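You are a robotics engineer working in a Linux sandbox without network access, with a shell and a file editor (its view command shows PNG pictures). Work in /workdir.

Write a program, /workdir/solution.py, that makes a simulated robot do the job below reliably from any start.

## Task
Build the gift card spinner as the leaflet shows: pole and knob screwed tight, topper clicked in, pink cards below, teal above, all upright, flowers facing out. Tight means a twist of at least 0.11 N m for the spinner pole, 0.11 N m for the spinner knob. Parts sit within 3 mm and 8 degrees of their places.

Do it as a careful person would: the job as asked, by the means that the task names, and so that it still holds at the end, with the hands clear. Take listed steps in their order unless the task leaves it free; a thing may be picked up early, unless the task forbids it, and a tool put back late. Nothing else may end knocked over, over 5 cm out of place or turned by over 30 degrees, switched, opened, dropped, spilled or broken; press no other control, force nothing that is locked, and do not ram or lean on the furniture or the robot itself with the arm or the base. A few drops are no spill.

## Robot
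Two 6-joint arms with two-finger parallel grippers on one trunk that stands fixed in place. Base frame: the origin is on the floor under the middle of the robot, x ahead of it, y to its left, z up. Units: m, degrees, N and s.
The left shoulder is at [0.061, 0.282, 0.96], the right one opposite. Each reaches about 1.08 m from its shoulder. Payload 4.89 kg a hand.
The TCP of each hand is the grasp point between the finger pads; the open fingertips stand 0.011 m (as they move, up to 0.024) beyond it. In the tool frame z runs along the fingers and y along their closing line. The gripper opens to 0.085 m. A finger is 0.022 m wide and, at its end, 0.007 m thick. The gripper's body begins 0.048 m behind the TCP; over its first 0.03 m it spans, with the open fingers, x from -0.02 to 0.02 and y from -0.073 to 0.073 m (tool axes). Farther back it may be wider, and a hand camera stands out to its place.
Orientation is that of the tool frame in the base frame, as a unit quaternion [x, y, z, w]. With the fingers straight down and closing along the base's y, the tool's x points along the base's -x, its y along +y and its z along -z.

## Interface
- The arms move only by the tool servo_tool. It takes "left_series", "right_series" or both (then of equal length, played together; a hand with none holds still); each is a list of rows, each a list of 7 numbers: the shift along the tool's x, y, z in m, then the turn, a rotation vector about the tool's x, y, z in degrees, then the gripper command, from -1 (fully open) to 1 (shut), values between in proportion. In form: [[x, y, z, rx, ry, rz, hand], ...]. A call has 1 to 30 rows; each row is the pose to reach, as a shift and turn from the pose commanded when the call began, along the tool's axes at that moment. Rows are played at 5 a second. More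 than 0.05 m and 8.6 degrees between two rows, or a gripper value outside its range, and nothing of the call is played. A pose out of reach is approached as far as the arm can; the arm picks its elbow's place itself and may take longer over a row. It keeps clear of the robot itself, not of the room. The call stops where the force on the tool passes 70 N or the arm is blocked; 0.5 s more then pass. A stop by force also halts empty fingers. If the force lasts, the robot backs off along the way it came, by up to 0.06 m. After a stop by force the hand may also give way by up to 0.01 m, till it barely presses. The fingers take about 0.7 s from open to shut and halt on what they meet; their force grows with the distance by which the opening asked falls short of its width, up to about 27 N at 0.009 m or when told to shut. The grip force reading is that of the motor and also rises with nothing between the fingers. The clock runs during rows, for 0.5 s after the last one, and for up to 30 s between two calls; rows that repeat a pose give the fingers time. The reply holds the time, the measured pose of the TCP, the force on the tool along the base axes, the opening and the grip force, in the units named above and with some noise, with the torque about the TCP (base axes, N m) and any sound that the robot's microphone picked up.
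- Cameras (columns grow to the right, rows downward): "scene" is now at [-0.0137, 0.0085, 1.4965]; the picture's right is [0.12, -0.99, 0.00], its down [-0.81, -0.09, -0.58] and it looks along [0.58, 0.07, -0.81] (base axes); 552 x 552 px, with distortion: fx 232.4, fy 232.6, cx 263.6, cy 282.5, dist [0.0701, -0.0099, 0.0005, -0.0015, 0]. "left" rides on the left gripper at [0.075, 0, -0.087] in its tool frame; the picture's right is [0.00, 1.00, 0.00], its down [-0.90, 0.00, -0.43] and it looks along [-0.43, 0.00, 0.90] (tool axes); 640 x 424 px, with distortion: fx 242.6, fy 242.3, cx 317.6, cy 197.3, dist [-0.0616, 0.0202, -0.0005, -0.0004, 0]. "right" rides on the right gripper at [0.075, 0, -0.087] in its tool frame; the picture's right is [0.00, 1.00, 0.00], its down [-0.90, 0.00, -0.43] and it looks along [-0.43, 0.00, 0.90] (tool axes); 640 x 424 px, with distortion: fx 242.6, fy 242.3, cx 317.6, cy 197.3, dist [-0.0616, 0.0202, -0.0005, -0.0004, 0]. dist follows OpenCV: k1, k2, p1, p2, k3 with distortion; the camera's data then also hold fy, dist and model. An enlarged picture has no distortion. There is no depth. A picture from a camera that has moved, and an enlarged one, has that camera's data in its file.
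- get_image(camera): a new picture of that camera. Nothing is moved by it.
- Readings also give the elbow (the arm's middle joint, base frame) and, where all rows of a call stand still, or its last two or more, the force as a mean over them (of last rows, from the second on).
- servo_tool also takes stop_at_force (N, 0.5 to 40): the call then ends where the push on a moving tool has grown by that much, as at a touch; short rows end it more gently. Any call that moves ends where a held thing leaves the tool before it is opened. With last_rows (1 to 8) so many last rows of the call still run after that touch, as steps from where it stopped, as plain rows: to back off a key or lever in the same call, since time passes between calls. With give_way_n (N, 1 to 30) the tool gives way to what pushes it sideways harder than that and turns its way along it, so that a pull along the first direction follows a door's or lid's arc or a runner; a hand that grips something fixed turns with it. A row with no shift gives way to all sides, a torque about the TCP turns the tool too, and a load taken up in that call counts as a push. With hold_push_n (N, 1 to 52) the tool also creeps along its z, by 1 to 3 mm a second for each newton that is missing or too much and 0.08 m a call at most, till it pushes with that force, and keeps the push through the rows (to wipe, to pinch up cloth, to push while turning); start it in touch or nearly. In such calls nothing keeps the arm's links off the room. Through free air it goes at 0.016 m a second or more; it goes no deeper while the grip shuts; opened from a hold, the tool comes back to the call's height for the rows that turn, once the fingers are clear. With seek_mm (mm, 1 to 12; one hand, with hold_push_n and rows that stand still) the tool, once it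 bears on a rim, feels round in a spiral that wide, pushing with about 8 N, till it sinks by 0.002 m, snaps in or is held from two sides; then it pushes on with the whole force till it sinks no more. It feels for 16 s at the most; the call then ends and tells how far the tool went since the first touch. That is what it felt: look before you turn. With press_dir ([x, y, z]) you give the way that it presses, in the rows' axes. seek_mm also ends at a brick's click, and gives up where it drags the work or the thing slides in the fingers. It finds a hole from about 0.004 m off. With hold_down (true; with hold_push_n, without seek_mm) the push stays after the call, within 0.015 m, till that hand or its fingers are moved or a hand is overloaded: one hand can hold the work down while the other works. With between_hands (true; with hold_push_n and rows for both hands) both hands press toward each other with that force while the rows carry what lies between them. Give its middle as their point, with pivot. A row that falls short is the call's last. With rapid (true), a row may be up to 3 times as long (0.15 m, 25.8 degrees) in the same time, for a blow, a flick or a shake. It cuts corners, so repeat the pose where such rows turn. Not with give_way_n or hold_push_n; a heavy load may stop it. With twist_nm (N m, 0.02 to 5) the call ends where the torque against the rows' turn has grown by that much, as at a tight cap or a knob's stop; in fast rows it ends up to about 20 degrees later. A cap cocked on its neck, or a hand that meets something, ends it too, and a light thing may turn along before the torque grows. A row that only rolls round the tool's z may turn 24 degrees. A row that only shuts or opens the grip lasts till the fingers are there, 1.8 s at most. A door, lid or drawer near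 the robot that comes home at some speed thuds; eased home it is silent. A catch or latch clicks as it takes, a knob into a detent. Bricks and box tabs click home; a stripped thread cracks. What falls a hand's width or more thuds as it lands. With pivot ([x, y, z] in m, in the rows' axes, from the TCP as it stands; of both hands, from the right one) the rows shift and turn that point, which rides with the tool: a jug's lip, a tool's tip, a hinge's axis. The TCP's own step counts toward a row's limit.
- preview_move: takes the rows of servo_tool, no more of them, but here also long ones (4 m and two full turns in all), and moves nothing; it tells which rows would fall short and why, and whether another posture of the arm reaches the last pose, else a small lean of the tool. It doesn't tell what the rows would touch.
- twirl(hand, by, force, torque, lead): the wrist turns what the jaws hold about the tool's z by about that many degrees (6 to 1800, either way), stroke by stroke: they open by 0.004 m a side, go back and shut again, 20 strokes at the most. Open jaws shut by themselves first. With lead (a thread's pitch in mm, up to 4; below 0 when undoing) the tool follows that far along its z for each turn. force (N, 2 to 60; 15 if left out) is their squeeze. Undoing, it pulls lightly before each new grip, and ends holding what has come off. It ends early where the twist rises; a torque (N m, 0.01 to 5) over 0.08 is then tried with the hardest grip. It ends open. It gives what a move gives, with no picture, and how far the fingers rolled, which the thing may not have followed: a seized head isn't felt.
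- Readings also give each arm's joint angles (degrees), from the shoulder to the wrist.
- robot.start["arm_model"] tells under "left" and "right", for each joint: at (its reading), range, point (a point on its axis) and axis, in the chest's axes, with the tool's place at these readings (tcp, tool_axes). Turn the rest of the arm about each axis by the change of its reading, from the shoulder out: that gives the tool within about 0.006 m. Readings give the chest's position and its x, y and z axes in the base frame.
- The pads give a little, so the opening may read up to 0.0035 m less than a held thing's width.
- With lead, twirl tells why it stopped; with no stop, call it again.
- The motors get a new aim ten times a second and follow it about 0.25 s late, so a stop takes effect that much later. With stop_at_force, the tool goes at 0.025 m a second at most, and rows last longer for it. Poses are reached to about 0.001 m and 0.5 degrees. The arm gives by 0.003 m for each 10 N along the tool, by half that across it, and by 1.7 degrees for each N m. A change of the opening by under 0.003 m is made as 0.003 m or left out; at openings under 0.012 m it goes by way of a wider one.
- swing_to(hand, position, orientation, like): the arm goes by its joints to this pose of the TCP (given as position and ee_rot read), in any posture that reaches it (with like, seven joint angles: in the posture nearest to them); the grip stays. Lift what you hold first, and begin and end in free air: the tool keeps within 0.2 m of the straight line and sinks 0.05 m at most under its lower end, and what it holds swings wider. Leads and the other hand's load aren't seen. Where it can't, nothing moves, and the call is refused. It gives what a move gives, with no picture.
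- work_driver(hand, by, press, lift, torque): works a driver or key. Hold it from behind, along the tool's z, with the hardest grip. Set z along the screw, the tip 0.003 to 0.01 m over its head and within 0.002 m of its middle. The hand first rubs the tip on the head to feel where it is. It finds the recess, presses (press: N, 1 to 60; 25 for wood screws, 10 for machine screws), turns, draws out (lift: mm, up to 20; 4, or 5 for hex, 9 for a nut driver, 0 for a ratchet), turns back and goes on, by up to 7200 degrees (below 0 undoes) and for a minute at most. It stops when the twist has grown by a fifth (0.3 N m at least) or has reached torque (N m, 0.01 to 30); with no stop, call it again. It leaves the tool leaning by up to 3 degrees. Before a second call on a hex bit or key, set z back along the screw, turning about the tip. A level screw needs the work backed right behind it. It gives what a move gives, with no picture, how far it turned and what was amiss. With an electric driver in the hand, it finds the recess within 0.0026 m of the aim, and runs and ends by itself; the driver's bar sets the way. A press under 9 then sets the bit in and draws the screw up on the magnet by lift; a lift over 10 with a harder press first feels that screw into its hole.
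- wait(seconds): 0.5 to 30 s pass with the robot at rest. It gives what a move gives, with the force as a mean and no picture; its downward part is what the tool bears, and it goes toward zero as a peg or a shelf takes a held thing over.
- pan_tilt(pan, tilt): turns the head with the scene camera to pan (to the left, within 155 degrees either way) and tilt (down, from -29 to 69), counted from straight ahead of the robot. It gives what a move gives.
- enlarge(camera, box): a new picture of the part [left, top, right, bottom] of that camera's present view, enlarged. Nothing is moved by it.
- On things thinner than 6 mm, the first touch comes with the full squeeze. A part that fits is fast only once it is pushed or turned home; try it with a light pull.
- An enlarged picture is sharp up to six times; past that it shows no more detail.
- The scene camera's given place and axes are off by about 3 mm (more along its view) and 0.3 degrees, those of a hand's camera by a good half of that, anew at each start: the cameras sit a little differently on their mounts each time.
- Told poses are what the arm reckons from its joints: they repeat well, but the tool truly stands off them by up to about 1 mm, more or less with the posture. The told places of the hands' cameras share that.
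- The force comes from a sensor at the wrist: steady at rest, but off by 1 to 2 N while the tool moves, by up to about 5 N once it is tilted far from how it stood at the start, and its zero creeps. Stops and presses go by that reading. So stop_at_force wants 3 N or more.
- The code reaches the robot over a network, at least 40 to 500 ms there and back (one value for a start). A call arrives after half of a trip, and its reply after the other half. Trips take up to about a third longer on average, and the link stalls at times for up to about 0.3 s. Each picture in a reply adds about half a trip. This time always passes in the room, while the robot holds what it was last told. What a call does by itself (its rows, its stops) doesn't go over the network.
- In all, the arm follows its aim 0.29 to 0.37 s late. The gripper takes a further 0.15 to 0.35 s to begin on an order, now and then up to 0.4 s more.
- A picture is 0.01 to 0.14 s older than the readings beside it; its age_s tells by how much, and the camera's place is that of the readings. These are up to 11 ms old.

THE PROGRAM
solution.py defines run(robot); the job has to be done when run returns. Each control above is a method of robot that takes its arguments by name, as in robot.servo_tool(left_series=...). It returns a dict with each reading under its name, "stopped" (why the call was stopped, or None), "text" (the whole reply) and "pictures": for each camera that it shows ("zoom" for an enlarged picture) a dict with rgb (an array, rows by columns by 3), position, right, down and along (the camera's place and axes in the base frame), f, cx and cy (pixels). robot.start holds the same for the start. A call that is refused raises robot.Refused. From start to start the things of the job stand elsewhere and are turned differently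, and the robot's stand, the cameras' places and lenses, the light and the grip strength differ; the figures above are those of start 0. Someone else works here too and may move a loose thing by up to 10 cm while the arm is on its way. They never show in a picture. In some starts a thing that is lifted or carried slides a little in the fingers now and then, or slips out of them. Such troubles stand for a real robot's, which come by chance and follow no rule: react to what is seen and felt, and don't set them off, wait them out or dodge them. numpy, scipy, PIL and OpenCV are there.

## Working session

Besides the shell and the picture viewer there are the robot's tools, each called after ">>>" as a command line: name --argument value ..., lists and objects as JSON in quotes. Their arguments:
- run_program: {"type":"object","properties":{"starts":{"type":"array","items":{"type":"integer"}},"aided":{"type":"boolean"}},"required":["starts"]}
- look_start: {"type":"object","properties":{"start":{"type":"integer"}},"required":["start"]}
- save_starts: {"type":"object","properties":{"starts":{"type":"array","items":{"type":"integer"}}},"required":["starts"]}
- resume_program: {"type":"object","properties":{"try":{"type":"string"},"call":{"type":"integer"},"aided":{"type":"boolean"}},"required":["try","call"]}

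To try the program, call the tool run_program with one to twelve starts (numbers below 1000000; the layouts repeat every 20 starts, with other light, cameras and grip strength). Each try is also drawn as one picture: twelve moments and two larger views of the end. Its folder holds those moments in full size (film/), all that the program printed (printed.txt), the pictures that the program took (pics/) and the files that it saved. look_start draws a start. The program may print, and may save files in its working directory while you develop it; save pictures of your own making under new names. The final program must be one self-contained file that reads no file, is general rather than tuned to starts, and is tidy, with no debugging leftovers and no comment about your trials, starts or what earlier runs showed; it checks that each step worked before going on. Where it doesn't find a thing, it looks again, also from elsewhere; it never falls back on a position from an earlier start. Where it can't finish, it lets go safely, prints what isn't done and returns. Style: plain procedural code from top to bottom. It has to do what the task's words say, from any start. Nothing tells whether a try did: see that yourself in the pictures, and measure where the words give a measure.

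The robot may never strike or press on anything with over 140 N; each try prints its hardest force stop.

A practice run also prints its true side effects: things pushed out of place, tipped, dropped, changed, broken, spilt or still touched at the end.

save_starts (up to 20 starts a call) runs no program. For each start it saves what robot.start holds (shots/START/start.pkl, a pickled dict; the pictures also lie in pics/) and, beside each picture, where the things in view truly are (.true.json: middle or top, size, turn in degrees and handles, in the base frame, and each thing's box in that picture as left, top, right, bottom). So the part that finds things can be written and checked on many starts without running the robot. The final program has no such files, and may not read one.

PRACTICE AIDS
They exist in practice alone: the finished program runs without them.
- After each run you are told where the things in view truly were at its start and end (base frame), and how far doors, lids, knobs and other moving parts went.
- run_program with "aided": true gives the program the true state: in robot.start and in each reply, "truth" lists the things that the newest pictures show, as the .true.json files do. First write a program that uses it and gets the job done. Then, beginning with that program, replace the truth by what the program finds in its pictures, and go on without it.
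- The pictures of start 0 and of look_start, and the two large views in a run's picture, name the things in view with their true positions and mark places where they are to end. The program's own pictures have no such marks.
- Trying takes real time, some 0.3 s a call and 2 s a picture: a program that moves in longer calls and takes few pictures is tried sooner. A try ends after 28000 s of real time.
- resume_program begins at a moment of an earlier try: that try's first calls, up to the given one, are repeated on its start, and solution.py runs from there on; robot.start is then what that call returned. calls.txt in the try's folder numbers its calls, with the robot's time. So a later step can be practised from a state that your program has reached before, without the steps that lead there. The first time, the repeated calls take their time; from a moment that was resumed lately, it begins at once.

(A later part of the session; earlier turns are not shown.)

```bash
cd /workdir; cat src/a_head.py src/d_track.py src/i_handle.py src/j_job.py
```

```text
"""Builds the gift card spinner: ring, carousel, pole, pink cards, carousel, knob, teal cards, topper.

Every part is a small 3-D model whose edges are fitted to the hand cameras' pictures, on the table,
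in the fingers and on the spinner. Moves are checked against the arms' reach and against all things
seen. Lengths are in m, angles in degrees, poses are 4 x 4 matrices in the base frame.
"""
import functools
import itertools

import cv2
import numpy as np
from scipy import ndimage
from scipy.spatial import ConvexHull, cKDTree
from scipy.spatial.transform import Rotation
from scipy.special import expit

TABLE = 0.74
HANDS = {"left": 1, "right": -1}
X, Y, Z = np.eye(3)
WIDE = 0.085

# What the program knows: the robot, its last reading, the things and obstacles seen, and each hand's state.
STATE = {}


class Trouble(Exception):
    """A step did not work; the text says what was seen or felt."""


# ---------------------------------------------------------------- poses

def turn(axis, angle):
    return cv2.Rodrigues(np.radians(angle) * np.asarray(axis, float))[0]


def frame(position=(0, 0, 0), axes=np.eye(3)):
    pose = np.eye(4)
    pose[:3, :3], pose[:3, 3] = axes, position
    return pose


def apply(pose, points):
    return np.asarray(points) @ pose[:3, :3].T + pose[:3, 3]


def inverse(pose):
    return np.linalg.inv(pose)


def wrap(angle, period=360):
    return (angle + period / 2) % period - period / 2


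def heading(direction):
    return np.degrees(np.arctan2(direction[1], direction[0]))


def apart(a, b):
    return np.hypot(a[0] - b[0], a[1] - b[1])


def tool_pose(position, yaw=0, pitch=0):
    """The jaws close level; with pitch above 0 the fingers lean away from the camera's side."""
    return frame(position, turn(Z, yaw) @ turn(Y, 180 - pitch))


def tool_angles(pose):
    yaw = wrap(heading(pose[:3, 1]) - 90)
    return yaw, np.degrees(np.arctan2(pose[:3, 2] @ turn(Z, yaw) @ X, -pose[2, 2]))


# ---------------------------------------------------------------- keeping track of things

# The marks above which a thing counts as found in a survey, as seen in a close picture, and as plain to see.
FOUND, SEEN, PLAIN = 0.22, 0.3, 0.48


def among(thing, things):
    return any(thing is other for other in things)


def things_that_are(state, *kinds):
    """The things that are "loose", "held" or "built" in, of these kinds or of any."""
    return [thing for thing in STATE["things"] if thing["state"] == state and thing["kind"] in (kinds or COUNTS)]


def spinner_parts():
    """What is built, from the foot up."""
    return sorted(things_that_are("built"), key=lambda thing: thing["pose"][2, 3])


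def tier_of(carousel):
    return [carousel] + [card for card in things_that_are("built", *CARDS) if card["host"] is carousel]


def in_holder(thing):
    return thing["kind"] in CARDS and np.allclose(thing["pose"][2, 2:], [1, TABLE + STANCES["pink"][0][1]], atol=1e-4)


def note_slot(card):
    """Notes that a holder has a slot where the card stands."""
    STATE["slots"] = [slot for slot in STATE["slots"] if apart(slot[:3, 3], card["pose"][:3, 3]) > 0.035]
    STATE["slots"].append(card["pose"])


def measure(things, views, freedoms, least=SEEN):
    """Fits the things, as one body, to the pictures, and moves them so if the mark is over the least. Gives the mark."""
    pose = things[0]["pose"]
    shape = joined([MODELS[thing["kind"]] for thing in things], [inverse(pose) @ thing["pose"] for thing in things])
    others = occluders([thing for thing in STATE["things"] if not among(thing, things)], STATE["slots"], pose[:3, 3])
    found, mark = fit(shape, pose, views, freedoms, others, rounds=4, rivals=2 * len(freedoms) - 1)
    if mark > least:
        for thing in things:
            thing["pose"] = found @ inverse(pose) @ thing["pose"]
    return mark


def seam_strengths(pose, view):
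    """How plainly the knob shows its seam where it is to be, 20 mm from the threaded end, and 20 mm from the other."""
    facing = heading(apply(inverse(pose), view["pose"][:3, 3]))
    heights = np.linspace(0.012, 0.024, 81)
    points = [[turn(Z, facing + angle) @ [0.0138, 0, height] for height in heights] for angle in range(-50, 51, 2)]
    light = lookup(view["image"], project(view, apply(pose, points))).mean(2)
    line = np.abs(ndimage.uniform_filter1d(light - ndimage.median_filter(light, (1, 13)), 7, axis=0)).mean(0)
    return [line[np.abs(heights - height) < 0.0013].max() for height in (0.02, 0.016)]


def print_share(pose, view, low):
    """The share of the card's nearer face, from a height up to near its top, that is printed on."""
    side = np.sign(apply(inverse(pose), view["pose"][:3, 3])[0])
    points = [[(0.003 * side, y, z) for z in np.linspace(low, 0.066, 25)] for y in np.linspace(-0.02, 0.02, 25)]
    logs = np.log(lookup(view["image"], project(view, apply(pose, points))) + 0.03)
    hue = logs[..., 0] - logs[..., 1]
    return np.mean(np.abs(hue - np.median(hue[[0, -1]])) > 0.25)


def card_way_round(card, view):
    """The card's pose, with its faces or its ends swapped if need be. It is "checked" once its flower has been seen,
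    for its plain back doesn't tell which end is up."""
    pose, swap = card["pose"], other_end(card["kind"])
    before = apply(inverse(pose), view["pose"][:3, 3])[0]
    if abs(before) < 0.03:
        return pose
    shown = pose if pose[2, 2] > -0.9 else pose @ swap
    printed = print_share(shown, view, 0.028) > 0.1
    if printed and (print_share(shown, view, 0.046) > 0.35) != (shown is pose):
        pose = pose @ swap
    card["checked"] = printed or card.get("checked") and before < 0
    return pose if printed == (before > 0) else pose @ frame(axes=turn(Z, 180))


def right_way_round(thing, view):
    """The thing's pose, turned round if a close picture shows that its ends or faces were mistaken."""
    kind, pose = thing["kind"], thing["pose"]
    if kind == "knob":
        here, there = seam_strengths(pose, view)
        return pose @ other_end(kind) if there > here else pose
    if kind in CARDS:
        return card_way_round(thing, view)
    if kind == "topper" and pose[2, 2] < 0.9:
        fits = [fit(MODELS[kind], start, [view], level_freedoms(kind, pose, 0.008, 8))
                for start in likenesses(kind, pose)]
        return fits[1][0] if fits[1][1] > fits[0][1] else pose
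    return pose


# ---------------------------------------------------------------- handling

def find_closely(hand, thing, reach, swing):
    """Measures a loose thing anew in a close picture. Tells whether it lies the way round that it seemed to."""
    view, kind, seeming = look_at(hand, thing), thing["kind"], thing["pose"]
    mark = measure([thing], [view], level_freedoms(kind, seeming, reach, swing), 0.6 * SEEN)
    pose = right_way_round(thing, view)
    same_way = pose is thing["pose"]
    if not same_way:
        thing["pose"] = pose
        mark = measure([thing], [view], level_freedoms(kind, pose, reach, swing))
    if mark < SEEN:
        thing["pose"] = seeming
        refute(thing)
        raise Trouble(f"the {kind} is not where it was")
    return same_way


def squared(kind, held):
    """The thing's pose in the tool frame once the closing jaws have turned it straight and centred it."""
    across, period = heading(held[1, :3]), MODELS[kind]["period"]
    across -= wrap(across - 90, period) if period else 0
    held = moved(held, np.zeros(3), np.r_[0, 0, 0, np.cross(held[:3, :3] @ turn(Z, across) @ X, Y)])
    return frame(held[:3, 3] * [1, 0, 1], held[:3, :3])


def pick_up(way):
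    """Tells whether it took the thing; it does not if the thing turns out to lie the other way round."""
    thing, hand, grip = way["thing"], way["hand"], way["grip"]
    kind, width = thing["kind"], way["width"]
    rise = rise_over(kind, thing["pose"], thing["pose"] @ grip)
    set_opening(hand, width + SLACK)
    travel(hand, raised(thing["pose"] @ grip, rise))
    if not find_closely(hand, thing, 0.012, 15):
        return False
    glide(hand, raised(thing["pose"] @ grip, rise))
    touch = creep(hand, thing["pose"] @ grip)
    if measure([thing], [look_at(hand, thing)], level_freedoms(kind, thing["pose"], 0.005, 6)) < SEEN:
        refute(thing)
        raise Trouble(f"the {kind} is not seen between the fingers")
    if in_holder(thing):
        note_slot(thing)
    miss = inverse(thing["pose"] @ grip) @ tool_of(hand)
    if np.linalg.norm(miss[:3, 3]) > 0.005:
        raise Trouble(f"the fingers do not get round the {kind}: {touch}")
    if np.linalg.norm(miss[:3, 3]) > 0.0007:
        creep(hand, thing["pose"] @ grip)
    set_opening(hand, max(width - 0.012, 0))
    if not -0.005 < width_of(hand) - width < 0.003:
        raise Trouble(f"the jaws read {width_of(hand):.3f} m on the {kind}")
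    thing.update(state="held", hand=hand, width=width, held=squared(kind, inverse(tool_of(hand)) @ thing["pose"]))
    draw_out(hand)
    return True


def draw_out(hand):
    """Raises the hand straight up till it and its load are clear of what is round them."""
    for rise in np.arange(0.02, 0.1, 0.01):
        tool = raised(tool_of(hand), rise)
        if clearance(hand, tool, width_of(hand), obstacles(), load_of(hand)) > 0.006 or not reaches(hand, tool, 0.003):
            break
    glide(hand, tool, 0.008)


def check_hold(thing):
    """Measures how the thing sits in the fingers. It counts as having slid, or slid and tipped, only if that explains
    the picture better. Tells whether it was seen."""
    view = look_at(thing["hand"], thing)
    start, least = view["tool"] @ thing["held"], SEEN
    across, closing, along = view["tool"][:3, :3].T
    spin = [twist(start[:3, 2], 7)] if MODELS[thing["kind"]]["period"] else []
    settle = [shift(across, 0.0005), shift(closing, 0.0007), twist(across, 0.7)] + spin
    slide = [shift(across, 0.008), shift(along, 0.008)] + spin
    for steps in ([settle], [slide, settle], [slide + [twist(closing, 12)], settle]):
        thing["pose"] = start
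        mark = [measure([thing], [view], freedoms, 0) for freedoms in steps][-1]
        if mark > least:
            least, thing["held"] = 1.15 * mark, inverse(view["tool"]) @ thing["pose"]
    thing["pose"] = view["tool"] @ thing["held"]
    return least > SEEN


def sight_spinner(view):
    """Measures where the spinner's axis is, and how its topmost carousel is turned."""
    built = spinner_parts()
    carousels = [thing for thing in built if thing["kind"] == "carousel"]
    measure(built, [view], [shift(X, 0.008), shift(Y, 0.008)])
    if carousels:
        measure(tier_of(carousels[-1]), [view], [twist(Z, 30)])
    if measure(built, [view], [shift(X, 0.002), shift(Y, 0.002)]) < SEEN:
        STATE["in doubt"] = True
        raise Trouble("the spinner is not where it was")


def goal_of(way):
    """The tool's pose that puts the thing, as it sits in the fingers now, at its goal."""
    return (way["host"]["pose"] if way["host"] else np.eye(4)) @ way["seat"] @ inverse(way["thing"]["held"])


def bring_over(way):
    """Carries the thing over its goal and lines it up by what the camera shows."""
    thing, hand = way["thing"], way["hand"]
    travel(hand, raised(goal_of(way), way["rise"]))
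    for _ in range(3):
        if not check_hold(thing) and not thing.get("askew"):
            thing["askew"] = True
            raise Trouble(f"the {thing['kind']} is not seen straight in the fingers")
        if way["host"]:
            sight_spinner(look_at(hand, *spinner_parts()))
        step = inverse(tool_of(hand)) @ raised(goal_of(way), way["rise"])
        glide(hand, raised(goal_of(way), way["rise"]), 0.01)
        if np.linalg.norm(step[:3, 3]) < 0.004:
            break


def slide_in(way):
    """Lowers the part onto its seat. Where it bears on a rim it is first pushed harder, then feels for the opening."""
    thing, hand, felt = way["thing"], way["hand"], False
    goal = raised(goal_of(way), FITTINGS[thing["kind"]][1])
    for spiral in (0, 1.5, 1.5, 3, 3, 0):
        height = tool_of(hand)[2, 3]
        creep(hand, frame([*tool_of(hand)[:2, 3], goal[2, 3] - 0.003], goal[:3, :3]), 8 if spiral else 4)
        if tool_of(hand)[2, 3] < goal[2, 3] + 0.003 or apart(tool_of(hand)[:3, 3], goal[:3, 3]) > 0.006:
            break
        if spiral and tool_of(hand)[2, 3] > height - 0.0015:
            play(hand, [tool_of(hand)] * 3, hold_push_n=8, seek_mm=spiral, press_dir=(-tool_of(hand)[2, :3]).tolist())
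            felt = True
    if felt and check_hold(thing):
        goal = raised(goal_of(way), FITTINGS[thing["kind"]][1])
    if tool_of(hand)[2, 3] > goal[2, 3] + 0.003 or apart(tool_of(hand)[:3, 3], goal[:3, 3]) > 0.006:
        raise Trouble(f"the {thing['kind']} does not go in")


def open_and_rise(hand, thing):
    set_opening(hand, width_of(hand) + SLACK)
    rise = rise_over(thing["kind"], thing["pose"], tool_of(hand))
    glide(hand, within_reach(hand, raised(tool_of(hand), rise), 0), 0.012)


def let_go(thing):
    thing.update(state="loose", pose=tool_of(thing["hand"]) @ thing["held"])
    open_and_rise(thing["hand"], thing)


def set_down(way):
    """Lowers the thing till the table bears it, and lets go. One that sat askew in the fingers is looked for anew."""
    thing, hand, kind = way["thing"], way["hand"], way["thing"]["kind"]
    askew, goal = thing.pop("askew", False), goal_of(way)
    if in_holder({"kind": kind, "pose": way["seat"]}):
        slide_in(way)
    creep(hand, frame([*tool_of(hand)[:2, 3], goal[2, 3] - 0.004], goal[:3, :3]), 14 if kind == "foot" else 4)
    if not askew and tool_of(hand)[2, 3] > goal[2, 3] + 0.008 and fingertips(kind, tool_of(hand)) > TABLE + 0.003:
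        STATE["in doubt"] = True
        raise Trouble(f"the {kind} meets something over the table")
    let_go(thing)
    thing["pose"] = way["seat"]
    if askew:
        forget(thing)


def twirl(hand, **arguments):
    stopped = call("twirl", hand=hand, force=20, **arguments)["stopped"]
    STATE[hand]["opening"] = width_of(hand)
    return stopped


def reach_round(hand, thing):
    """Lowers the open fingers, straight from above, round a part that stands on the spinner's axis."""
    tool = grip_pose(thing["kind"], thing["pose"], tool_angles(tool_of(hand))[0] - heading(thing["pose"][:3, 0]), 0)
    set_opening(hand, GRIPS[thing["kind"]][1] + SLACK)
    glide(hand, frame([*tool[:2, 3], tool_of(hand)[2, 3]], tool[:3, :3]))
    creep(hand, tool)
    if tool_of(hand)[2, 3] > tool[2, 3] + 0.004:
        raise Trouble(f"the fingers do not get round the {thing['kind']}")


def screw_tight(hand, thing):
    """Turns the part till it is tight, and tells whether it is. At a second go it is first backed off its thread."""
    reach_round(hand, thing)
    if thing.get("turned"):
        twirl(hand, by=-720, lead=-1.25)
    thing["turned"], stopped = True, None
    for _ in range(5):
        stopped = stopped or twirl(hand, by=1800, torque=0.2, lead=1.25)
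    open_and_rise(hand, thing)
    return "torque" in (stopped or "")


def resists_pull(hand, thing):
    reach_round(hand, thing)
    set_opening(hand, GRIPS[thing["kind"]][1] - 0.012)
    tool = tool_of(hand)
    stopped = creep(hand, raised(tool, 0.006), 4)
    glide(hand, tool)
    open_and_rise(hand, thing)
    return bool(stopped)


def press_home(hand, topper):
    """Presses on the sign's top edge with the shut fingertips. Tells whether it clicked in, or else resists a pull."""
    top, yaw = apply(topper["pose"], 0.055 * Z), heading(topper["pose"][:3, 0])
    tool = min((tool_pose(top + finger_tip(0) * Z, yaw + half) for half in (0, 180)),
               key=lambda tool: abs(arm_shape(hand, tool)[2]))
    travel(hand, raised(tool, 0.02))
    set_opening(hand, 0)
    creep(hand, raised(tool, -0.008))
    play(hand, [tool_of(hand)] * 15, hold_push_n=35)
    clicked = any(sound in STATE["reading"]["text"] for sound in ("snap", "click"))
    glide(hand, raised(tool, 0.015), 0.012)
    set_opening(hand, WIDE)
    return clicked or resists_pull(hand, topper)


def height_off_seat(way):
    """Looks at the spinner and tells how far the part stands over its seat."""
    thing, hand, kind = way["thing"], way["hand"], way["thing"]["kind"]
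    sight_spinner(look_at(hand, thing, *spinner_parts()))
    seat = way["host"]["pose"] @ way["seat"]
    thing["pose"] = seat if kind in CARDS else frame(seat[:3, 3], turn(Z, heading(thing["pose"][:3, 0])))
    view = look_at(hand, thing)
    if kind in CARDS:
        measure([thing], [view], [shift(seat[:3, 0], 0.002), shift(seat[:3, 1], 0.002), twist(seat[:3, 1], 5)])
    elif MODELS[kind]["period"]:
        measure([thing], [view], [shift(X, 0.001), shift(Y, 0.001), twist(Z, 20)])
    seated = measure([thing], [view], [shift(Z, 0.001)])
    proud = measure([thing], [view], [shift(Z, 0.015)], max(1.1 * seated, SEEN))
    if max(seated, proud) < SEEN:
        refute(thing)
        raise Trouble(f"the {kind} is not seen on the spinner")
    return thing["pose"][2, 3] - seat[2, 3]


def make_fast(way):
    """Screws or presses home a part that stands at its place, if it needs that, and checks that it is seated."""
    thing, kind = way["thing"], way["thing"]["kind"]
    height, fast = height_off_seat(way), not FITTINGS[kind][1]
    if not fast and height < FITTINGS[kind][1] + 0.004:
        fast = (press_home if kind == "topper" else screw_tight)(way["hand"], thing)
        height = height_off_seat(way)
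    if height > 0.0025 or not fast:
        raise Trouble(f"the {kind} is not home: it stands {1000 * height:.0f} mm over its seat")
    seat = way["host"]["pose"] @ way["seat"]
    thing.update(state="built", host=way["host"], pose=seat if kind in CARDS else frame(seat[:3, 3], thing["pose"][:3, :3]))


def carry(way):
    """Takes the thing to its goal."""
    if way["thing"]["state"] == "held" or pick_up(way):
        bring_over(way)
        if way["host"]:
            slide_in(way)
            let_go(way["thing"])
            make_fast(way)
        else:
            set_down(way)


def drag_clear(thing):
    """Presses on the thing with the shut fingertips and draws it a step toward the open. It is then looked for anew."""
    way = way_to_drag(thing)
    if way["cost"] == np.inf:
        refute(thing)
        raise Trouble(f"no hand gets at the {thing['kind']}")
    hand, tool = way["hand"], way["tool"]
    set_opening(hand, 0)
    travel(hand, raised(tool, 0.03))
    find_closely(hand, thing, 0.008, 12)
    forget(thing)
    if creep(hand, raised(tool, -0.012), 4):
        start = tool_of(hand)
        play(hand, between(hand, start, frame(way["step"]) @ start, 0.005), hold_push_n=5,
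             press_dir=(-start[2, :3]).tolist())
    glide(hand, raised(tool_of(hand), 0.04), 0.012)


def move_aside(thing, onward=(), reserved=()):
    """Sets the thing down on a handier spot, or drags it if no grip can be had on it."""
    way = way_to_table(thing, onward, reserved)
    if way["cost"] < np.inf:
        carry(way)
    elif thing["state"] == "loose":
        drag_clear(thing)
    else:
        raise Trouble(f"there is no place to set the {thing['kind']} down")


# ---------------------------------------------------------------- the job

ORDER = ["ring", "carousel", "pole"] + ["pink"] * 4 + ["carousel", "knob"] + ["teal"] * 4 + ["topper"]
SEATS = {"ring": 0.016, "carousel": 0.028, "pole": 0.063, "knob": 0.178}


def next_part():
    """The kind of part that goes onto the spinner next; None before the foot is set up and when all are on."""
    return [None, *ORDER, None][len(spinner_parts())]


def set_up_foot():
    """One step toward a foot that stands where both arms reach round it."""
    foot = next(thing for thing in STATE["things"] if thing["kind"] == "foot")
    spot, in_way = place_for_foot(foot)
    goals = [(None, resting("foot", STANCES["foot"][0], spot, yaw)) for yaw in range(0, 360, 30)]
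    held = things_that_are("held")
    if foot["state"] == "loose" and apart(spot, foot["pose"][:3, 3]) < 0.004 and not in_way and not held:
        foot["state"] = "built"
        return
    thing = (held + in_way + [foot])[0]
    way = best_way(foot, grips_for(foot), goals) if thing is foot else {"cost": np.inf}
    if way["cost"] < np.inf:
        carry(way)
    else:
        move_aside(thing, reserved=[(MODELS["foot"], goals[0][1])])


def seats_for(kind):
    """The goals for the next part of a kind, in one list for each place that is still empty."""
    foot, carousels = things_that_are("built", "foot")[0], things_that_are("built", "carousel")
    top = max(carousels, key=lambda thing: thing["pose"][2, 3], default=None)
    if kind in CARDS:
        return [[(top, raised(pocket, 0.004))] for pocket in POCKETS
                if all(apart(apply(top["pose"], pocket[:3, 3]), card["pose"][:3, 3]) > 0.02 for card in tier_of(top))]
    if kind == "topper" or kind == "carousel" and top:
        height = 0.057 if kind == "topper" else 0.115
        return [[(top, frame(height * Z, turn(Z, yaw))) for yaw in range(0, 360, 90)]]
    return [[(foot, frame(SEATS[kind] * Z, turn(Z, yaw))) for yaw in range(0, 360, 30)]]


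def stands_at(thing, goal):
    """Whether a loose part stands so near its seat that it only has to be made fast."""
    kind, off = thing["kind"], inverse(goal[0]["pose"] @ goal[1]) @ thing["pose"]
    return (thing["state"] == "loose" and np.hypot(*off[:2, 3]) < 0.008 and off[2, 2] > 0.98
            and off[2, 3] < (FITTINGS[kind][1] + 0.004 if FITTINGS[kind][1] else 0.0025)
            and (kind not in CARDS or off[0, 0] > 0))


def add_part(kind):
    """One step toward the next part: into its place if one grip does that, else onto a handier spot.
    A part that lies on the spinner or against it goes first, and so does the place that the fewest parts can reach."""
    loose, places = things_that_are("loose", kind), seats_for(kind)
    touching = [thing for thing in loose if any(overlap(kind, thing["pose"], part, -0.008) for part in spinner_parts())]
    things = things_that_are("held") or touching or loose
    there = [goal for goal in sum(places, []) if stands_at(things[0], goal)]
    if there:
        way = best_way(things[0], grips_for(things[0]), there)
        if way["cost"] < np.inf:
            set_opening(way["hand"], GRIPS[kind][1] + SLACK)
            travel(way["hand"], raised(way["tool"], rise_over(kind, things[0]["pose"], way["tool"])))
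            return make_fast(way)
    grips = [grips_for(thing) for thing in things]
    ways = [[best_way(thing, its, goals) for thing, its in zip(things, grips)] for goals in places]
    ways = [[way for way in row if way["cost"] < np.inf and not way["thing"].get("askew")] for row in ways]
    if any(ways):
        return carry(cheapest(min(filter(None, ways), key=lambda row: sum(way["cost"] < 12 for way in row))))
    return move_aside(max(zip(things, grips), key=lambda pair: len(pair[1]))[0], sum(places, []))


def back_off():
    """After a mishap: finds out what the hands still hold, and raises them."""
    for hand in HANDS:
        for thing in things_that_are("held"):
            if thing["hand"] == hand and abs(width_of(hand) - thing["width"]) > 0.006:
                forget(thing)
        if not load_of(hand) and STATE[hand]["opening"] < width_of(hand) + 0.002:
            set_opening(hand, width_of(hand) + SLACK)
        if tool_of(hand)[2, 3] < 1.05:
            draw_out(hand)


def attempt(step, *arguments):
    """Takes a step. Tells whether it went as planned; if not, it says why."""
    try:
        step(*arguments)
    except (Trouble, STATE["robot"].Refused) as trouble:
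        print("Setback:", trouble)
        return False
    return True


def next_step():
    take_stock()
    if spinner_parts():
        add_part(next_part())
    else:
        set_up_foot()


def build():
    """Takes one step after another, and gives up after twelve in a row that add nothing to the spinner."""
    idle = 0
    while len(spinner_parts()) <= len(ORDER) and idle < 12:
        count = len(spinner_parts())
        if not attempt(next_step):
            attempt(back_off)
        idle = 0 if len(spinner_parts()) > count else idle + 1


def run(robot):
    begin(robot)
    if all(attempt(calibrate, hand) for hand in HANDS):
        build()
    for thing in things_that_are("held"):
        thing["askew"] = True
        attempt(move_aside, thing)
    for hand in HANDS:
        attempt(travel, hand, parking(hand))
    left = ORDER[max(len(spinner_parts()) - 1, 0):]
    print("Not done: " + ", ".join(left) if left else "The spinner is built.")
```

```bash
cd /workdir; cat src/g_survey.py src/h_plan.py
```

```text
# ---------------------------------------------------------------- getting to know the table

# Where the left hand stands to survey the table (x, y, yaw, pitch); the right hand stands opposite.
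LOOKOUTS = [(0.6, 0.08, 0, 0), (0.58, 0.36, 0, 5), (0.78, 0.34, 0, 5), (0.8, 0.38, -130, 0), (0.75, 0.1, -50, 0)]


def view_from(hand, x, y, yaw=0, pitch=0):
    tool = within_reach(hand, tool_pose([x, y * HANDS[hand], 1.08], yaw * HANDS[hand], pitch))
    while clearance(hand, tool, WIDE, obstacles(), load_of(hand)) < ROOM and tool[0, 3] > 0.4:
        tool[0, 3] -= 0.01
    travel(hand, tool)
    return look(hand)


def views_round(place):
    """Close pictures of a place from four sides."""
    hand, views = min(HANDS, key=lambda hand: apart(place, arm_base(hand)) + bool(load_of(hand))), []
    for yaw in heading(place - arm_base(hand)) + np.array([-125, -45, 45, 125]):
        tool = within_reach(hand, tool_pose(place, yaw, 12) @ frame(-0.13 * Z))
        while clearance(hand, tool, WIDE, obstacles(), load_of(hand)) < 1.2 * ROOM and tool[2, 3] < 1.1:
            tool = within_reach(hand, raised(tool, 0.01))
        travel(hand, tool)
        views.append(look(hand))
    return views


def survey(variant):
    """Pictures of the whole table, taken from other places for each variant."""
    views = []
    for hand in HANDS:
        if not load_of(hand):
            set_opening(hand, WIDE)
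        views += [view_from(hand, x - 0.04 * variant, y + 0.07 * variant, yaw + 25 * variant, pitch)
                  for x, y, yaw, pitch in LOOKOUTS]
    return views


def calibrate(hand):
    """Finds how the hand's camera truly sits, from a picture of the open finger pads."""
    set_opening(hand, WIDE)
    for lookout in LOOKOUTS:
        view_from(hand, *lookout)
        view = {**look(hand, apply(tool_of(hand), PADS["points"])), "hand": ([], np.eye(4))}
        freedoms = [shift(axis, 0.005) for axis in view["tool"][:3, :3].T]
        tool, mark = max((fit(PADS, view["tool"] @ frame(depth * Z), [view], freedoms, rounds=4)
                          for depth in (-0.004, 0, 0.004)), key=lambda result: result[1])
        if mark > 0.45:
            STATE[hand]["mount"] = inverse(tool) @ view["pose"]
            return
    raise Trouble(f"the {hand} camera does not show its fingers")


def missing():
    kinds = [thing["kind"] for thing in STATE["things"]]
    return {kind: count - kinds.count(kind) for kind, count in COUNTS.items() if kinds.count(kind) < count}


def forget(thing):
    STATE["things"] = [other for other in STATE["things"] if other is not thing]


def refute(thing):
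    """Forgets a thing that is not as it seemed."""
    forget(thing)
    STATE["refuted"].append((thing["kind"], thing["pose"]))


def search_area():
    """The cells of the grid that an arm reaches and that no board covers."""
    cells = np.c_[GRID.reshape(-1, 2), np.full(GRID[..., 0].size, TABLE + 0.001)]
    area = np.min([np.linalg.norm(cells - arm_base(hand), axis=1) for hand in HANDS], axis=0) < 1.1
    for board in STATE["boards"]:
        area &= distances(*board, cells) > 0
    return area.reshape(GRID.shape[:2])


def find_spinner(views):
    """Shifts and turns what is built to where it is seen now. A bare foot that has been moved counts as loose again."""
    built = spinner_parts()
    feet = best_matches(search("foot", views, [], search_area()), [], 1)
    if not feet:
        return False
    way = feet[0]["pose"][:3, 3] - built[0]["pose"][:3, 3]
    for thing in built:
        thing.update(pose=frame(way) @ thing["pose"],
                     state="loose" if len(built) == 1 and np.linalg.norm(way) > 0.02 else "built")
    for carousel in things_that_are("built", "carousel"):
        measure(tier_of(carousel), nearest_views(views, carousel["pose"][:3, 3]), [twist(Z, 45)])
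    return True


def find_in_place(kind, views):
    """The matches of the next part at its seats on the spinner, where it may have dropped in."""
    matches, yaws = [], range(0, 1 if kind in CARDS else MODELS[kind]["period"] or 1, 30)
    for host, seat in (goals[0] for goals in seats_for(kind)):
        seat = host["pose"] @ seat
        near, others = nearest_views(views, middle_of(kind, seat)), occluders(STATE["things"], [], seat[:3, 3])
        freedoms = [shift(Z, 0.008)] + [twist(Z, 18)] * (len(yaws) > 1)
        pose, mark = max((fit(MODELS[kind], seat @ frame(axes=turn(Z, yaw)), near, freedoms, others, rivals=3)
                          for yaw in yaws), key=lambda result: result[1])
        matches.append(match_at(kind, pose, mark))
    return matches


def find(kind, count, views):
    """So many more things of a kind. One that has been lost and isn't plain to see at rest on the table or in its
    place is looked for from close by, at any angle."""
    matches = find_in_place(kind, views) if next_part() == kind else []
    found = best_matches(matches + search(kind, views, STATE["things"], search_area()), STATE["things"], count)
    if STATE["table"] is None or kind in ("foot", "block") or len(found) == count and found[-1]["mark"] > PLAIN:
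        return found
    close = views_round(stray_place(kind, views))
    views += close
    matches += search_strays(kind, close, stray_place(kind, views))
    return best_matches(matches + search(kind, views, STATE["things"], search_area()), STATE["things"], count)


def take_stock():
    """Surveys the table, from more places if need be, till each thing that is missing or in doubt has been found."""
    views, new = [], []
    for _ in range(3):
        if not STATE["in doubt"] and set(missing()) <= {"block"}:
            break
        views += survey(next(STATE["variants"]))
        STATE["boards"] = find_boards(views)
        STATE["things"] = [thing for thing in STATE["things"] if not among(thing, new)]
        if things_that_are("built") and not find_spinner(views):
            continue
        for thing in things_that_are("loose"):
            near = nearest_views(views, middle_of(thing["kind"], thing["pose"]))
            if near and measure([thing], near, level_freedoms(thing["kind"], thing["pose"], 0.003, 3), 1) < FOUND:
                forget(thing)
        known = list(STATE["things"])
        for kind, count in missing().items():
            STATE["things"] += find(kind, count, views)
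        new = [thing for thing in STATE["things"] if not among(thing, known)]
        STATE["in doubt"] = False
    for card in filter(in_holder, new):
        card["pose"] = card["pose"] @ frame(axes=turn(Z, 180 * (card["pose"][0, 0] > 0)))
        note_slot(card)
    if STATE["in doubt"] or set(missing()) - {"block"}:
        raise Trouble("not to be found: " + (", ".join(missing()) or "the spinner"))
    if STATE["table"] is None:
        STATE["table"] = ConvexHull(footprints(obstacles()[len(STATE["boards"]):])).equations


def begin(robot):
    STATE.update(robot=robot, reading=robot.start, things=[], boards=[], slots=[], refuted=[], table=None,
                 variants=itertools.cycle((0, 1, -1)))
    STATE["in doubt"] = True
    for hand in HANDS:
        picture = robot.start["pictures"][hand]
        STATE[hand] = {"opening": WIDE, "table colour": None, "dead ends": [],
                       "lens": {"f": picture["f"], "centre": np.array([picture["cx"], picture["cy"]])},
                       "mount": inverse(tool_of(hand)) @ frame(picture["position"], camera_axes(picture))}


# ---------------------------------------------------------------- planning how to carry a thing

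# For each kind of thing: the height on its z at which the pads take it, and its width there.
GRIPS = {"foot": (0.048, 0.01), "carousel": (0.027, 0.024), "pink": (0.066, 0.056), "teal": (0.066, 0.056),
         "topper": (0.042, 0.0555), "ring": (0.0155, 0.03), "pole": (0.074, 0.025), "knob": (0.024, 0.028)}
# For each part: how far it slides from its first touch to its seat, how much of that is screwed or pressed,
# and by how much the fingers may lean while they put it in.
FITTINGS = {"ring": (0.059, 0, 0), "carousel": (0.047, 0, 0), "pole": (0.012, 0.005, 0), "knob": (0.012, 0.007, 0),
            "pink": (0.022, 0, 50), "teal": (0.022, 0, 50), "topper": (0.014, 0.004, 65)}
SLACK = 0.016


def fingertips(kind, tool):
    """The height of the lowest corner of the fingertips, when they are round the thing."""
    width = GRIPS[kind][1]
    corners = itertools.product((-0.011, 0.011), (-width / 2 - SLACK, width / 2 + SLACK), [finger_tip(width)])
    return apply(tool, list(corners))[:, 2].min()


def grip_on(kind, pose):
    """Where the pads take the thing, in its own frame, and its width there.
    One that is upside down is taken by its other end, a carousel then by a pocket."""
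    height, width = GRIPS[kind]
    if pose[2, 2] > -0.5 or kind == "topper":
        return height * Z, width
    if kind == "carousel":
        return apply(POCKETS[0], 0.012 * Z), 0.064
    return apply(other_end(kind), height * Z), width


def grip_pose(kind, pose, spin, pitch, skew=0):
    """The tool's pose for a grip that closes along the thing's y, turned by the spin about the thing's z."""
    (point, width), pose = grip_on(kind, pose), pose @ frame(axes=turn(Z, spin))
    lean = turn(Z, heading(pose[:3, 1]) - 90 + skew) @ turn(X, np.degrees(np.arcsin(pose[2, 1])))
    tool = frame(apply(pose, point), lean) @ tool_pose(0, 0, pitch) @ frame((0.012 - finger_tip(width)) * Z)
    return raised(tool, max(0, TABLE + 0.0015 - fingertips(kind, tool)))


def rise_over(kind, pose, tool):
    """How far the tool has to rise for the fingertips to be over the thing."""
    return apply(pose, MODELS[kind]["probes"])[:, 2].max() + 0.012 - fingertips(kind, tool)


def strain(hand, tool, rise):
    """A cost for how hard the pose is on the arm. It is infinite if the pose, or that so much over it, is out of
    reach, or if no way led there before."""
    over = raised(tool, rise)
    if not (reaches(hand, tool, 0.004) and reaches(hand, over, 0.004)) or any(
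            np.allclose(over[:3], pose[:3], atol=[0.2, 0.2, 0.2, 0.02]) for pose in STATE[hand]["dead ends"]):
        return np.inf
    _, stretch, roll = arm_shape(hand, tool)
    return (tool_angles(tool)[1] / 30) ** 2 + (tool[2, 1] / 0.3) ** 2 + (roll / 170) ** 4 + (stretch / 0.8) ** 12


def crowding(hand, tool, opening, around):
    room = min(clearance(hand, tool, opening, around), 0.03)
    return 0.02 / room if room > 0.002 else np.inf


def grips_for(thing):
    """The grips that can be had on the thing as it is: cost, hand, the tool's pose in the thing's frame, and width.
    A lying thing may be taken a little askew, for the closing jaws turn it straight."""
    kind, pose = thing["kind"], thing["pose"]
    if thing["state"] == "held":
        return [(0, thing["hand"], inverse(thing["held"]), thing["width"])]
    step, width, grips = MODELS[kind]["period"] or (30 if spins(kind, pose) else 180), grip_on(kind, pose)[1], []
    around, fingers = obstacles([thing]), hand_model(round(1000 * (width + SLACK)))
    skews = (0, -15, 15) if abs(pose[2, 2]) < 0.9 else (0,)
    for spin, skew, pitch in itertools.product(range(0, 360, step), skews, range(-60, 41, 10)):
        tool = grip_pose(kind, pose, spin, pitch, skew)
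        if abs(tool[2, 1]) < 0.7 and gap(fingers, tool, MODELS[kind], pose) > 0.002:
            for hand in HANDS:
                cost = strain(hand, tool, rise_over(kind, pose, tool)) + abs(skew) / 2
                cost += crowding(hand, tool, width + SLACK, around) if cost < np.inf else 0
                grips += [(cost, hand, inverse(pose) @ tool, width)] * int(cost < np.inf)
    return grips


def best_way(thing, grips, goals):
    """The cheapest way to take the thing to one of the goals with one grip; its cost is infinite if there is none.
    A goal is the thing that it is to sit on, or None for the table, and the pose relative to that.
    A card goes onto the spinner only if its flower has been seen, or will be as it is picked up."""
    kind, ways = thing["kind"], []
    for (cost, hand, grip, width), (host, seat) in itertools.product(grips, goals):
        if host and kind in CARDS and not thing.get("checked") and (grip @ STATE[hand]["mount"])[0, 3] < 0.045:
            continue
        tool = (host["pose"] if host else np.eye(4)) @ seat @ grip
        least, most = (-FITTINGS[kind][2] - 9, FITTINGS[kind][2] + 9) if host else (-65, 45)
        fall = max(TABLE - fingertips(kind, tool), 0)
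        if abs(tool[2, 1]) < 0.1 and least < tool_angles(tool)[1] < most and fall < 0.02:
            rise = FITTINGS[kind][0] + 0.012 if host else 0.03
            ways.append({"cost": cost + strain(hand, tool, rise) + 6000 * fall, "thing": thing, "hand": hand,
                         "grip": grip, "width": width, "host": host, "seat": seat, "rise": rise, "tool": tool})
    best, around = {"cost": np.inf}, obstacles([thing])
    for way in sorted(ways, key=lambda way: way["cost"]):
        if way["cost"] + 0.6 >= best["cost"]:
            break
        way["cost"] += crowding(way["hand"], way["tool"], way["width"] + SLACK, around)
        best = cheapest([best, way])
    return best


def cheapest(ways):
    return min(ways, key=lambda way: way["cost"], default={"cost": np.inf})


def footprints(bodies):
    return np.vstack([apply(pose, shape["probes"])[:, :2] for shape, pose in bodies])


def table_cells(margin=0.015):
    """Places that are on the table, for they lie by a margin among the things that stood on it; and by how far."""
    cells = GRID[::3, ::3].reshape(-1, 2)
    inset = -(cells @ STATE["table"][:, :2].T + STATE["table"][:, 2]).max(1)
    return cells[inset > margin], inset[inset > margin]


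def free_spots(thing, reserved):
    """A few places within easy reach where the thing has room, the best first."""
    (cells, inset), radius = table_cells(), np.linalg.norm(MODELS[thing["kind"]]["probes"][:, :2], axis=1).max()
    room = cKDTree(footprints(obstacles([thing]) + reserved)).query(cells)[0] - radius
    reach = np.min([np.linalg.norm(cells - arm_base(hand)[:2], axis=1) for hand in HANDS], axis=0)
    worth = (np.minimum(room, 0.08) + np.minimum(inset, 0.05) - 0.5 * np.maximum(reach - 0.74, 0)
             - 0.08 * np.linalg.norm(cells - thing["pose"][:2, 3], axis=1))
    worth[(room < max(0.018, 0.045 - radius)) | (reach > 0.84) | (reach < 0.5)] = -np.inf
    spots = []
    while len(spots) < 8 and worth.max() > -np.inf:
        spots.append(cells[worth.argmax()])
        worth[np.linalg.norm(cells - spots[-1], axis=1) < 0.06] = -np.inf
    return spots


def places_to_rest(thing, reserved):
    """For one spot after another: groups of like goals, and the goals that stand there.
    A card stands only in an empty slot of a holder, unless it can't be aimed."""
    kind, standing = thing["kind"], []
    slotted = kind in CARDS and not thing.get("askew")
    if slotted:
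        standing = [(None, slot @ frame(axes=turn(Z, yaw))) for slot in STATE["slots"] for yaw in (0, 180)
                    if all(apart(slot[:3, 3], card["pose"][:3, 3]) > 0.03 for card in things_that_are("loose", *CARDS))]
        yield [[goal] for goal in standing], standing
    faces = [frame(axes=turn(Z, spin)) for spin in range(0, 360, MODELS[kind]["period"] or 180)]
    for spot in free_spots(thing, reserved):
        poses = [resting(kind, stance, spot, yaw) for stance in STANCES[kind] for yaw in range(0, 360, 30)]
        lying = [[(None, pose @ face) for face in faces] for pose in poses if pose[2, 2] < 0.9]
        if not slotted:
            standing = [(None, pose) for pose in poses if pose[2, 2] > 0.9 and pose[2, 3] < TABLE + 0.001]
        yield [standing] * (not slotted) + lying, standing


def cost_from(thing, pose, onward, standing):
    """What it would cost to take the thing from this pose to an onward goal, or first to stand it up."""
    now = dict(thing)
    thing.update(pose=pose, state="loose")
    grips = grips_for(thing)
    costs = [best_way(thing, grips, onward)["cost"], 100]
    if pose[2, 2] < 0.9:
        costs.append(best_way(thing, grips, standing)["cost"] + 15)
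    thing.update(now)
    return min(costs)


def way_to_table(thing, onward=(), reserved=()):
    """The best way to set the thing down with room round it, so that it can go on to the onward goals."""
    grips, best = grips_for(thing), {"cost": np.inf}
    for groups, standing in places_to_rest(thing, list(reserved)):
        for way in (best_way(thing, grips, goals) for goals in groups):
            if onward and way["cost"] < best["cost"]:
                way["cost"] += cost_from(thing, way["seat"], onward, standing)
            best = cheapest([best, way])
        if best["cost"] < 15:
            break
    return best


def way_to_drag(thing):
    """The best way to draw a thing toward the open: the step, the hand, and the pose that presses on the thing."""
    shape, pose, around = MODELS[thing["kind"]], thing["pose"], obstacles([thing])
    middle, points = middle_of(thing["kind"], pose), apply(pose, shape["probes"])
    others, table = cKDTree(footprints(around)), cKDTree(table_cells(0)[0])

    def worth(step):
        room = np.minimum(others.query(points[:, :2] + step[:2])[0], 0.08).mean()
        least = min(gap(shape, frame(share * step) @ pose, *body) for body in around for share in (0.2, 0.4, 0.7, 1))
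        return room + 10 * min(least + 0.002, 0) - 2 * table.query((middle + step)[:2])[0]

    step, ways = max((turn(Z, yaw) @ (0.07 * X) for yaw in range(0, 360, 20)), key=worth), []
    for share in (0, 0.35, 0.7):
        ahead = middle + share * step * np.max((points - middle) @ step) / (step @ step)
        column = ahead + np.arange(0.08, -0.08, -0.001)[:, None] * Z
        top = column[np.argmin(np.maximum(distances(shape, pose, column), 0))]
        for hand, yaw, pitch in itertools.product(HANDS, range(0, 360, 30), (0, 20, 40)):
            tool = tool_pose(top, yaw, pitch) @ frame(-finger_tip(0) * Z)
            cost = 3 * share + strain(hand, tool, 0.03) + strain(hand, frame(step) @ tool, 0.04)
            if cost < np.inf:
                cost += sum(crowding(hand, frame(done * step) @ tool, 0, around) for done in (0, 0.5, 1))
                ways.append({"cost": cost, "step": step, "hand": hand, "tool": tool})
    return cheapest(ways)


def place_for_foot(foot):
    """The nearest place at which both arms reach all round the spinner, and the loose parts that are in its way."""
    cells, inset = table_cells()
    cells, inset = np.vstack([foot["pose"][:2, 3], cells]), np.r_[1, inset]
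    parts = things_that_are("loose", "carousel", "ring", "pole", "knob", "topper")
    in_way = np.array([np.linalg.norm(cells - middle_of(part["kind"], part["pose"])[:2], axis=1)
                       < (0.15 if part["kind"] == "carousel" else 0.122) for part in parts])
    reach = np.max([np.linalg.norm(cells - arm_base(hand)[:2], axis=1) for hand in HANDS], axis=0)
    room = cKDTree(footprints(obstacles([foot, *parts]))).query(cells)[0]
    cost = (np.linalg.norm(cells - cells[0], axis=1) + 0.2 * in_way.sum(0) + 20 * np.maximum(reach - 0.8, 0)
            + 100 * np.maximum(0.095 - room, 0) + 8 * np.maximum(0.06 - inset, 0))
    cost[0] -= 0.12
    best = cost.argmin()
    return cells[best], [part for part, flags in zip(parts, in_way) if flags[best]]
```

```bash
cd /workdir; awk -F'[][ ]' '$2>=476 && $2<=522' runs/018_start67/log.txt | cut -c1-200 | head -80
```

```text
[476 1290s]   fit loose teal v476 (0.6629 0.0254 0.8870 x115.4 t0.4/-65) d [0.1 1.3 -0.0] 0.4deg mark 0.66 true[0.1 0.7 -0.1] t0
[476 1290s]   fit loose teal v476 (0.6629 0.0254 0.8871 x115.4 t0.4/-65) d [0.0 0.0 0.1] 0.0deg mark 0.65 true[0.1 0.7 -0.2] t0
[476 1290s]   fit loose teal v476 (0.6629 0.0254 0.8871 x115.4 t0.4/-65) d [0.0 0.0 0.0] 0.0deg mark 0.65! true[0.1 0.7 -0.2] t0
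[476 1290s] CARRY teal loose left (0.7002 0.0975 0.8134 y-100.7 p10.0) -> SPINNER (0.6371 -0.0453 0.9604 y25.4 p10.0) cost 3.2
[482 1308s]   fit loose teal v482 (0.6995 0.0960 0.7400 x79.3 t0.0/0) d [-0.5 -0.2 0.0] 0.0deg mark 0.70 true[-0.6 0.8 -0.1] t0
[482 1308s]   way round False [0.51 0.65] True
[484 1313s]   play {'stop_at_force': 5} off [-0.1 -0.4 0.7] F [-0.3, -0.2, 1.4] M [0.09, -0.03, 0.02]
[485 1313s]   fit loose teal v485 (0.6993 0.0959 0.7400 x79.3 t0.0/0) d [-0.3 -0.1 0.0] 0.0deg mark 0.71 true[-0.3 1.0 -0.1] t0
[486 1314s]   play {'stop_at_force': 5} off [0.3 -0.1 -0.2] F [-0.5, -0.1, 1.4] M [0.06, -0.07, 0.03]
[487 1315s]   grip 0.0559 40.9 F [-0.6, 0.3, 1.7]
[491 1327s]   fit held teal v491 (0.6382 -0.0450 0.9216 x-154.6 t0.5/110) d [0.0 -0.2 -0.0] 0.3deg mark 0.62 true[-1.0 -0.3 0.3] t0
[491 1327s]   fit held teal v491 (0.6375 -0.0451 0.9226 x-154.4 t0.2/103) d [0.6 -0.0 -1.1] 0.1deg mark 0.66 true[-0.3 0.0 -0.7] t0
[491 1327s]   fit held teal v491 (0.6374 -0.0449 0.9226 x-154.3 t0.1/-29) d [0.0 0.3 -0.0] 0.3deg mark 0.66 true[-0.3 -0.0 -0.7] t0
[491 1327s]   fit held teal v491 (0.6376 -0.0450 0.9224 x-154.4 t0.3/80) d [0.5 -0.0 -0.9] 0.2deg mark 0.66 true[-0.4 -0.1 -0.6] t0
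[491 1327s]   fit held teal v491 (0.6375 -0.0448 0.9224 x-154.3 t0.2/29) d [0.0 0.2 -0.0] 0.2deg mark 0.66 true[-0.4 -0.1 -0.6] t0
[492 1327s]   fit built foot+12 v492 (0.6869 -0.0217 0.7400 x0.0 t0.0/0) d [1.9 0.9 0.0] 0.0deg mark 0.41 true[-1.9 -0.3 -3.0] t0
[492 1327s]   fit built carousel+3 v492 (0.6869 -0.0217 0.8830 x-65.8 t0.0/0) d [0.0 0.0 0.0] 1.1deg mark 0.41 true[-1.9 -0.3 0.0] t0
[492 1327s]   fit built foot+12 v492 (0.6869 -0.0218 0.7400 x0.0 t0.0/0) d [0.0 -0.0 0.0] 0.0deg mark 0.45 true[-1.9 -0.2 -3.0] t0
[494 1334s]   play {'stop_at_force': 4} off [-0.6 0.0 2.0] F [-0.6, 0.3, 3.4] M [0.02, 0.09, 0.06]
[497 1337s]   fit built foot+12 v497 (0.6870 -0.0214 0.7400 x0.0 t0.0/0) d [0.1 0.3 0.0] 0.0deg mark 0.45 true[-2.0 -0.6 -3.0] t0
[497 1337s]   fit built carousel+3 v497 (0.6870 -0.0214 0.8830 x-65.2 t0.0/0) d [0.0 0.0 0.0] 0.5deg mark 0.43 true[-2.0 -0.6 0.0] t0
[497 1337s]   fit built foot+12 v497 (0.6869 -0.0213 0.7400 x0.0 t0.0/0) d [-0.1 0.1 0.0] 0.0deg mark 0.46 true[-1.9 -0.7 -3.0] t0
[498 1337s]   fit loose teal v498 (0.6395 -0.0431 0.8870 x-155.2 t0.7/25) d [-0.5 -0.2 0.0] 0.7deg mark 0.64 true[-1.8 0.0 -0.1] t0
[498 1337s]   fit loose teal v498 (0.6395 -0.0431 0.8870 x-155.2 t0.7/25) d [0.0 0.0 0.0] 0.0deg mark 0.63 true[-1.8 0.0 -0.2] t0
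[498 1337s]   fit loose teal v498 (0.6395 -0.0431 0.8870 x-155.2 t0.7/25) d [0.0 0.0 0.0] 0.0deg mark 0.63! true[-1.8 0.0 -0.2] t0
[498 1337s] CARRY topper loose right (0.8196 -0.3346 0.7640 y38.6 p-30.0) -> SPINNER (0.6686 -0.0298 0.9837 y24.8 p66.0) cost 13.4
[504 1354s]   fit loose topper v504 (0.7837 -0.3625 0.7485 x-141.2 t96.0/39) d [-0.2 0.5 0.0] 0.2deg mark 0.79 true[-0.2 -0.7 0.4] t96
[506 1358s]   play {'stop_at_force': 5} off [0.4 -0.4 -0.2] F [-1.3, 0.7, 1.4] M [-0.03, -0.26, 0.12]
[507 1358s]   fit loose topper v507 (0.7838 -0.3626 0.7485 x-141.3 t96.0/39) d [0.1 -0.1 0.0] 0.0deg mark 0.80 true[-0.3 -0.7 0.4] t96
[508 1360s]   grip 0.0559 40.3 F [-1.1, 0.5, 1.6]
[512 1371s]   fit held topper v512 (0.6858 -0.0216 0.9650 x22.7 t0.1/12) d [0.4 0.1 0.0] 2.2deg mark 0.41 true[0.1 -0.4 -0.7] t0
[512 1371s]   fit held topper v512 (0.6867 -0.0214 0.9651 x24.6 t0.2/70) d [-0.0 0.0 0.7] 0.3deg mark 0.42 true[-0.7 -0.7 -0.8] t0
[512 1371s]   fit held topper v512 (0.6866 -0.0212 0.9651 x24.2 t0.2/56) d [-0.0 0.1 -0.0] 0.4deg mark 0.43 true[-0.7 -0.8 -0.8] t0
[512 1371s]   fit held topper v512 (0.6862 -0.0216 0.9651 x24.6 t0.9/33) d [0.2 0.0 0.2] 0.8deg mark 0.42 true[-0.5 -0.6 -0.8] t0
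[512 1371s]   fit held topper v512 (0.6861 -0.0215 0.9651 x24.2 t0.9/30) d [-0.0 0.1 -0.0] 0.3deg mark 0.42 true[-0.5 -0.7 -0.8] t0
[513 1371s]   fit built foot+13 v513 (0.6853 -0.0211 0.7400 x0.0 t0.0/0) d [-1.6 0.2 0.0] 0.0deg mark 0.45 true[-0.3 -0.9 -3.0] t0
[513 1371s]   fit built carousel+4 v513 (0.6853 -0.0211 0.8830 x-65.0 t0.0/0) d [0.0 -0.0 0.0] 0.2deg mark 0.47 true[-0.3 -0.9 0.0] t0
[513 1371s]   fit built foot+13 v513 (0.6853 -0.0211 0.7400 x0.0 t0.0/0) d [-0.0 0.0 0.0] 0.0deg mark 0.46 true[-0.3 -0.9 -3.0] t0
[515 1377s]    reply servo_tool ['stopped in row 10 (right hand): TOUCH'] 
[515 1377s]   play {'stop_at_force': 4} off [-0.3 0.0 1.4] F [-1.2, -2.3, 0.6] M [0.13, -0.15, 0.22]
[518 1380s]   fit built foot+13 v518 (0.6830 -0.0242 0.7400 x0.0 t0.0/0) d [-2.3 -3.1 0.0] 0.0deg mark 0.37 true[2.0 2.2 -3.0] t0
[518 1380s]   fit built carousel+4 v518 (0.6830 -0.0242 0.8830 x-65.0 t0.0/0) d [0.0 0.0 0.0] 0.1deg mark 0.39 true[2.0 2.2 0.0] t0
[518 1380s]   fit built foot+13 v518 (0.6830 -0.0241 0.7400 x0.0 t0.0/0) d [0.0 0.0 0.0] 0.0deg mark 0.38 true[2.0 2.1 -3.0] t0
[519 1380s]   fit loose topper v519 (0.6835 -0.0227 0.9400 x37.5 t0.0/0) d [0.5 1.5 0.0] 12.7deg mark 0.23! true[1.5 0.7 1.3] t0
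[519 1380s]   fit loose topper v519 (0.6830 -0.0241 0.9400 x24.8 t0.0/0) d [0.0 0.0 -0.0] 0.0deg mark 0.13! true[2.0 2.1 1.3] t0
[519 1380s]   fit loose topper v519 (0.6830 -0.0241 0.9361 x24.8 t0.0/0) d [0.0 0.0 -3.9] 0.0deg mark 0.24! true[2.0 2.1 5.2] t0
[519 1380s] TROUBLE next_step the topper is not seen on the spinner
```

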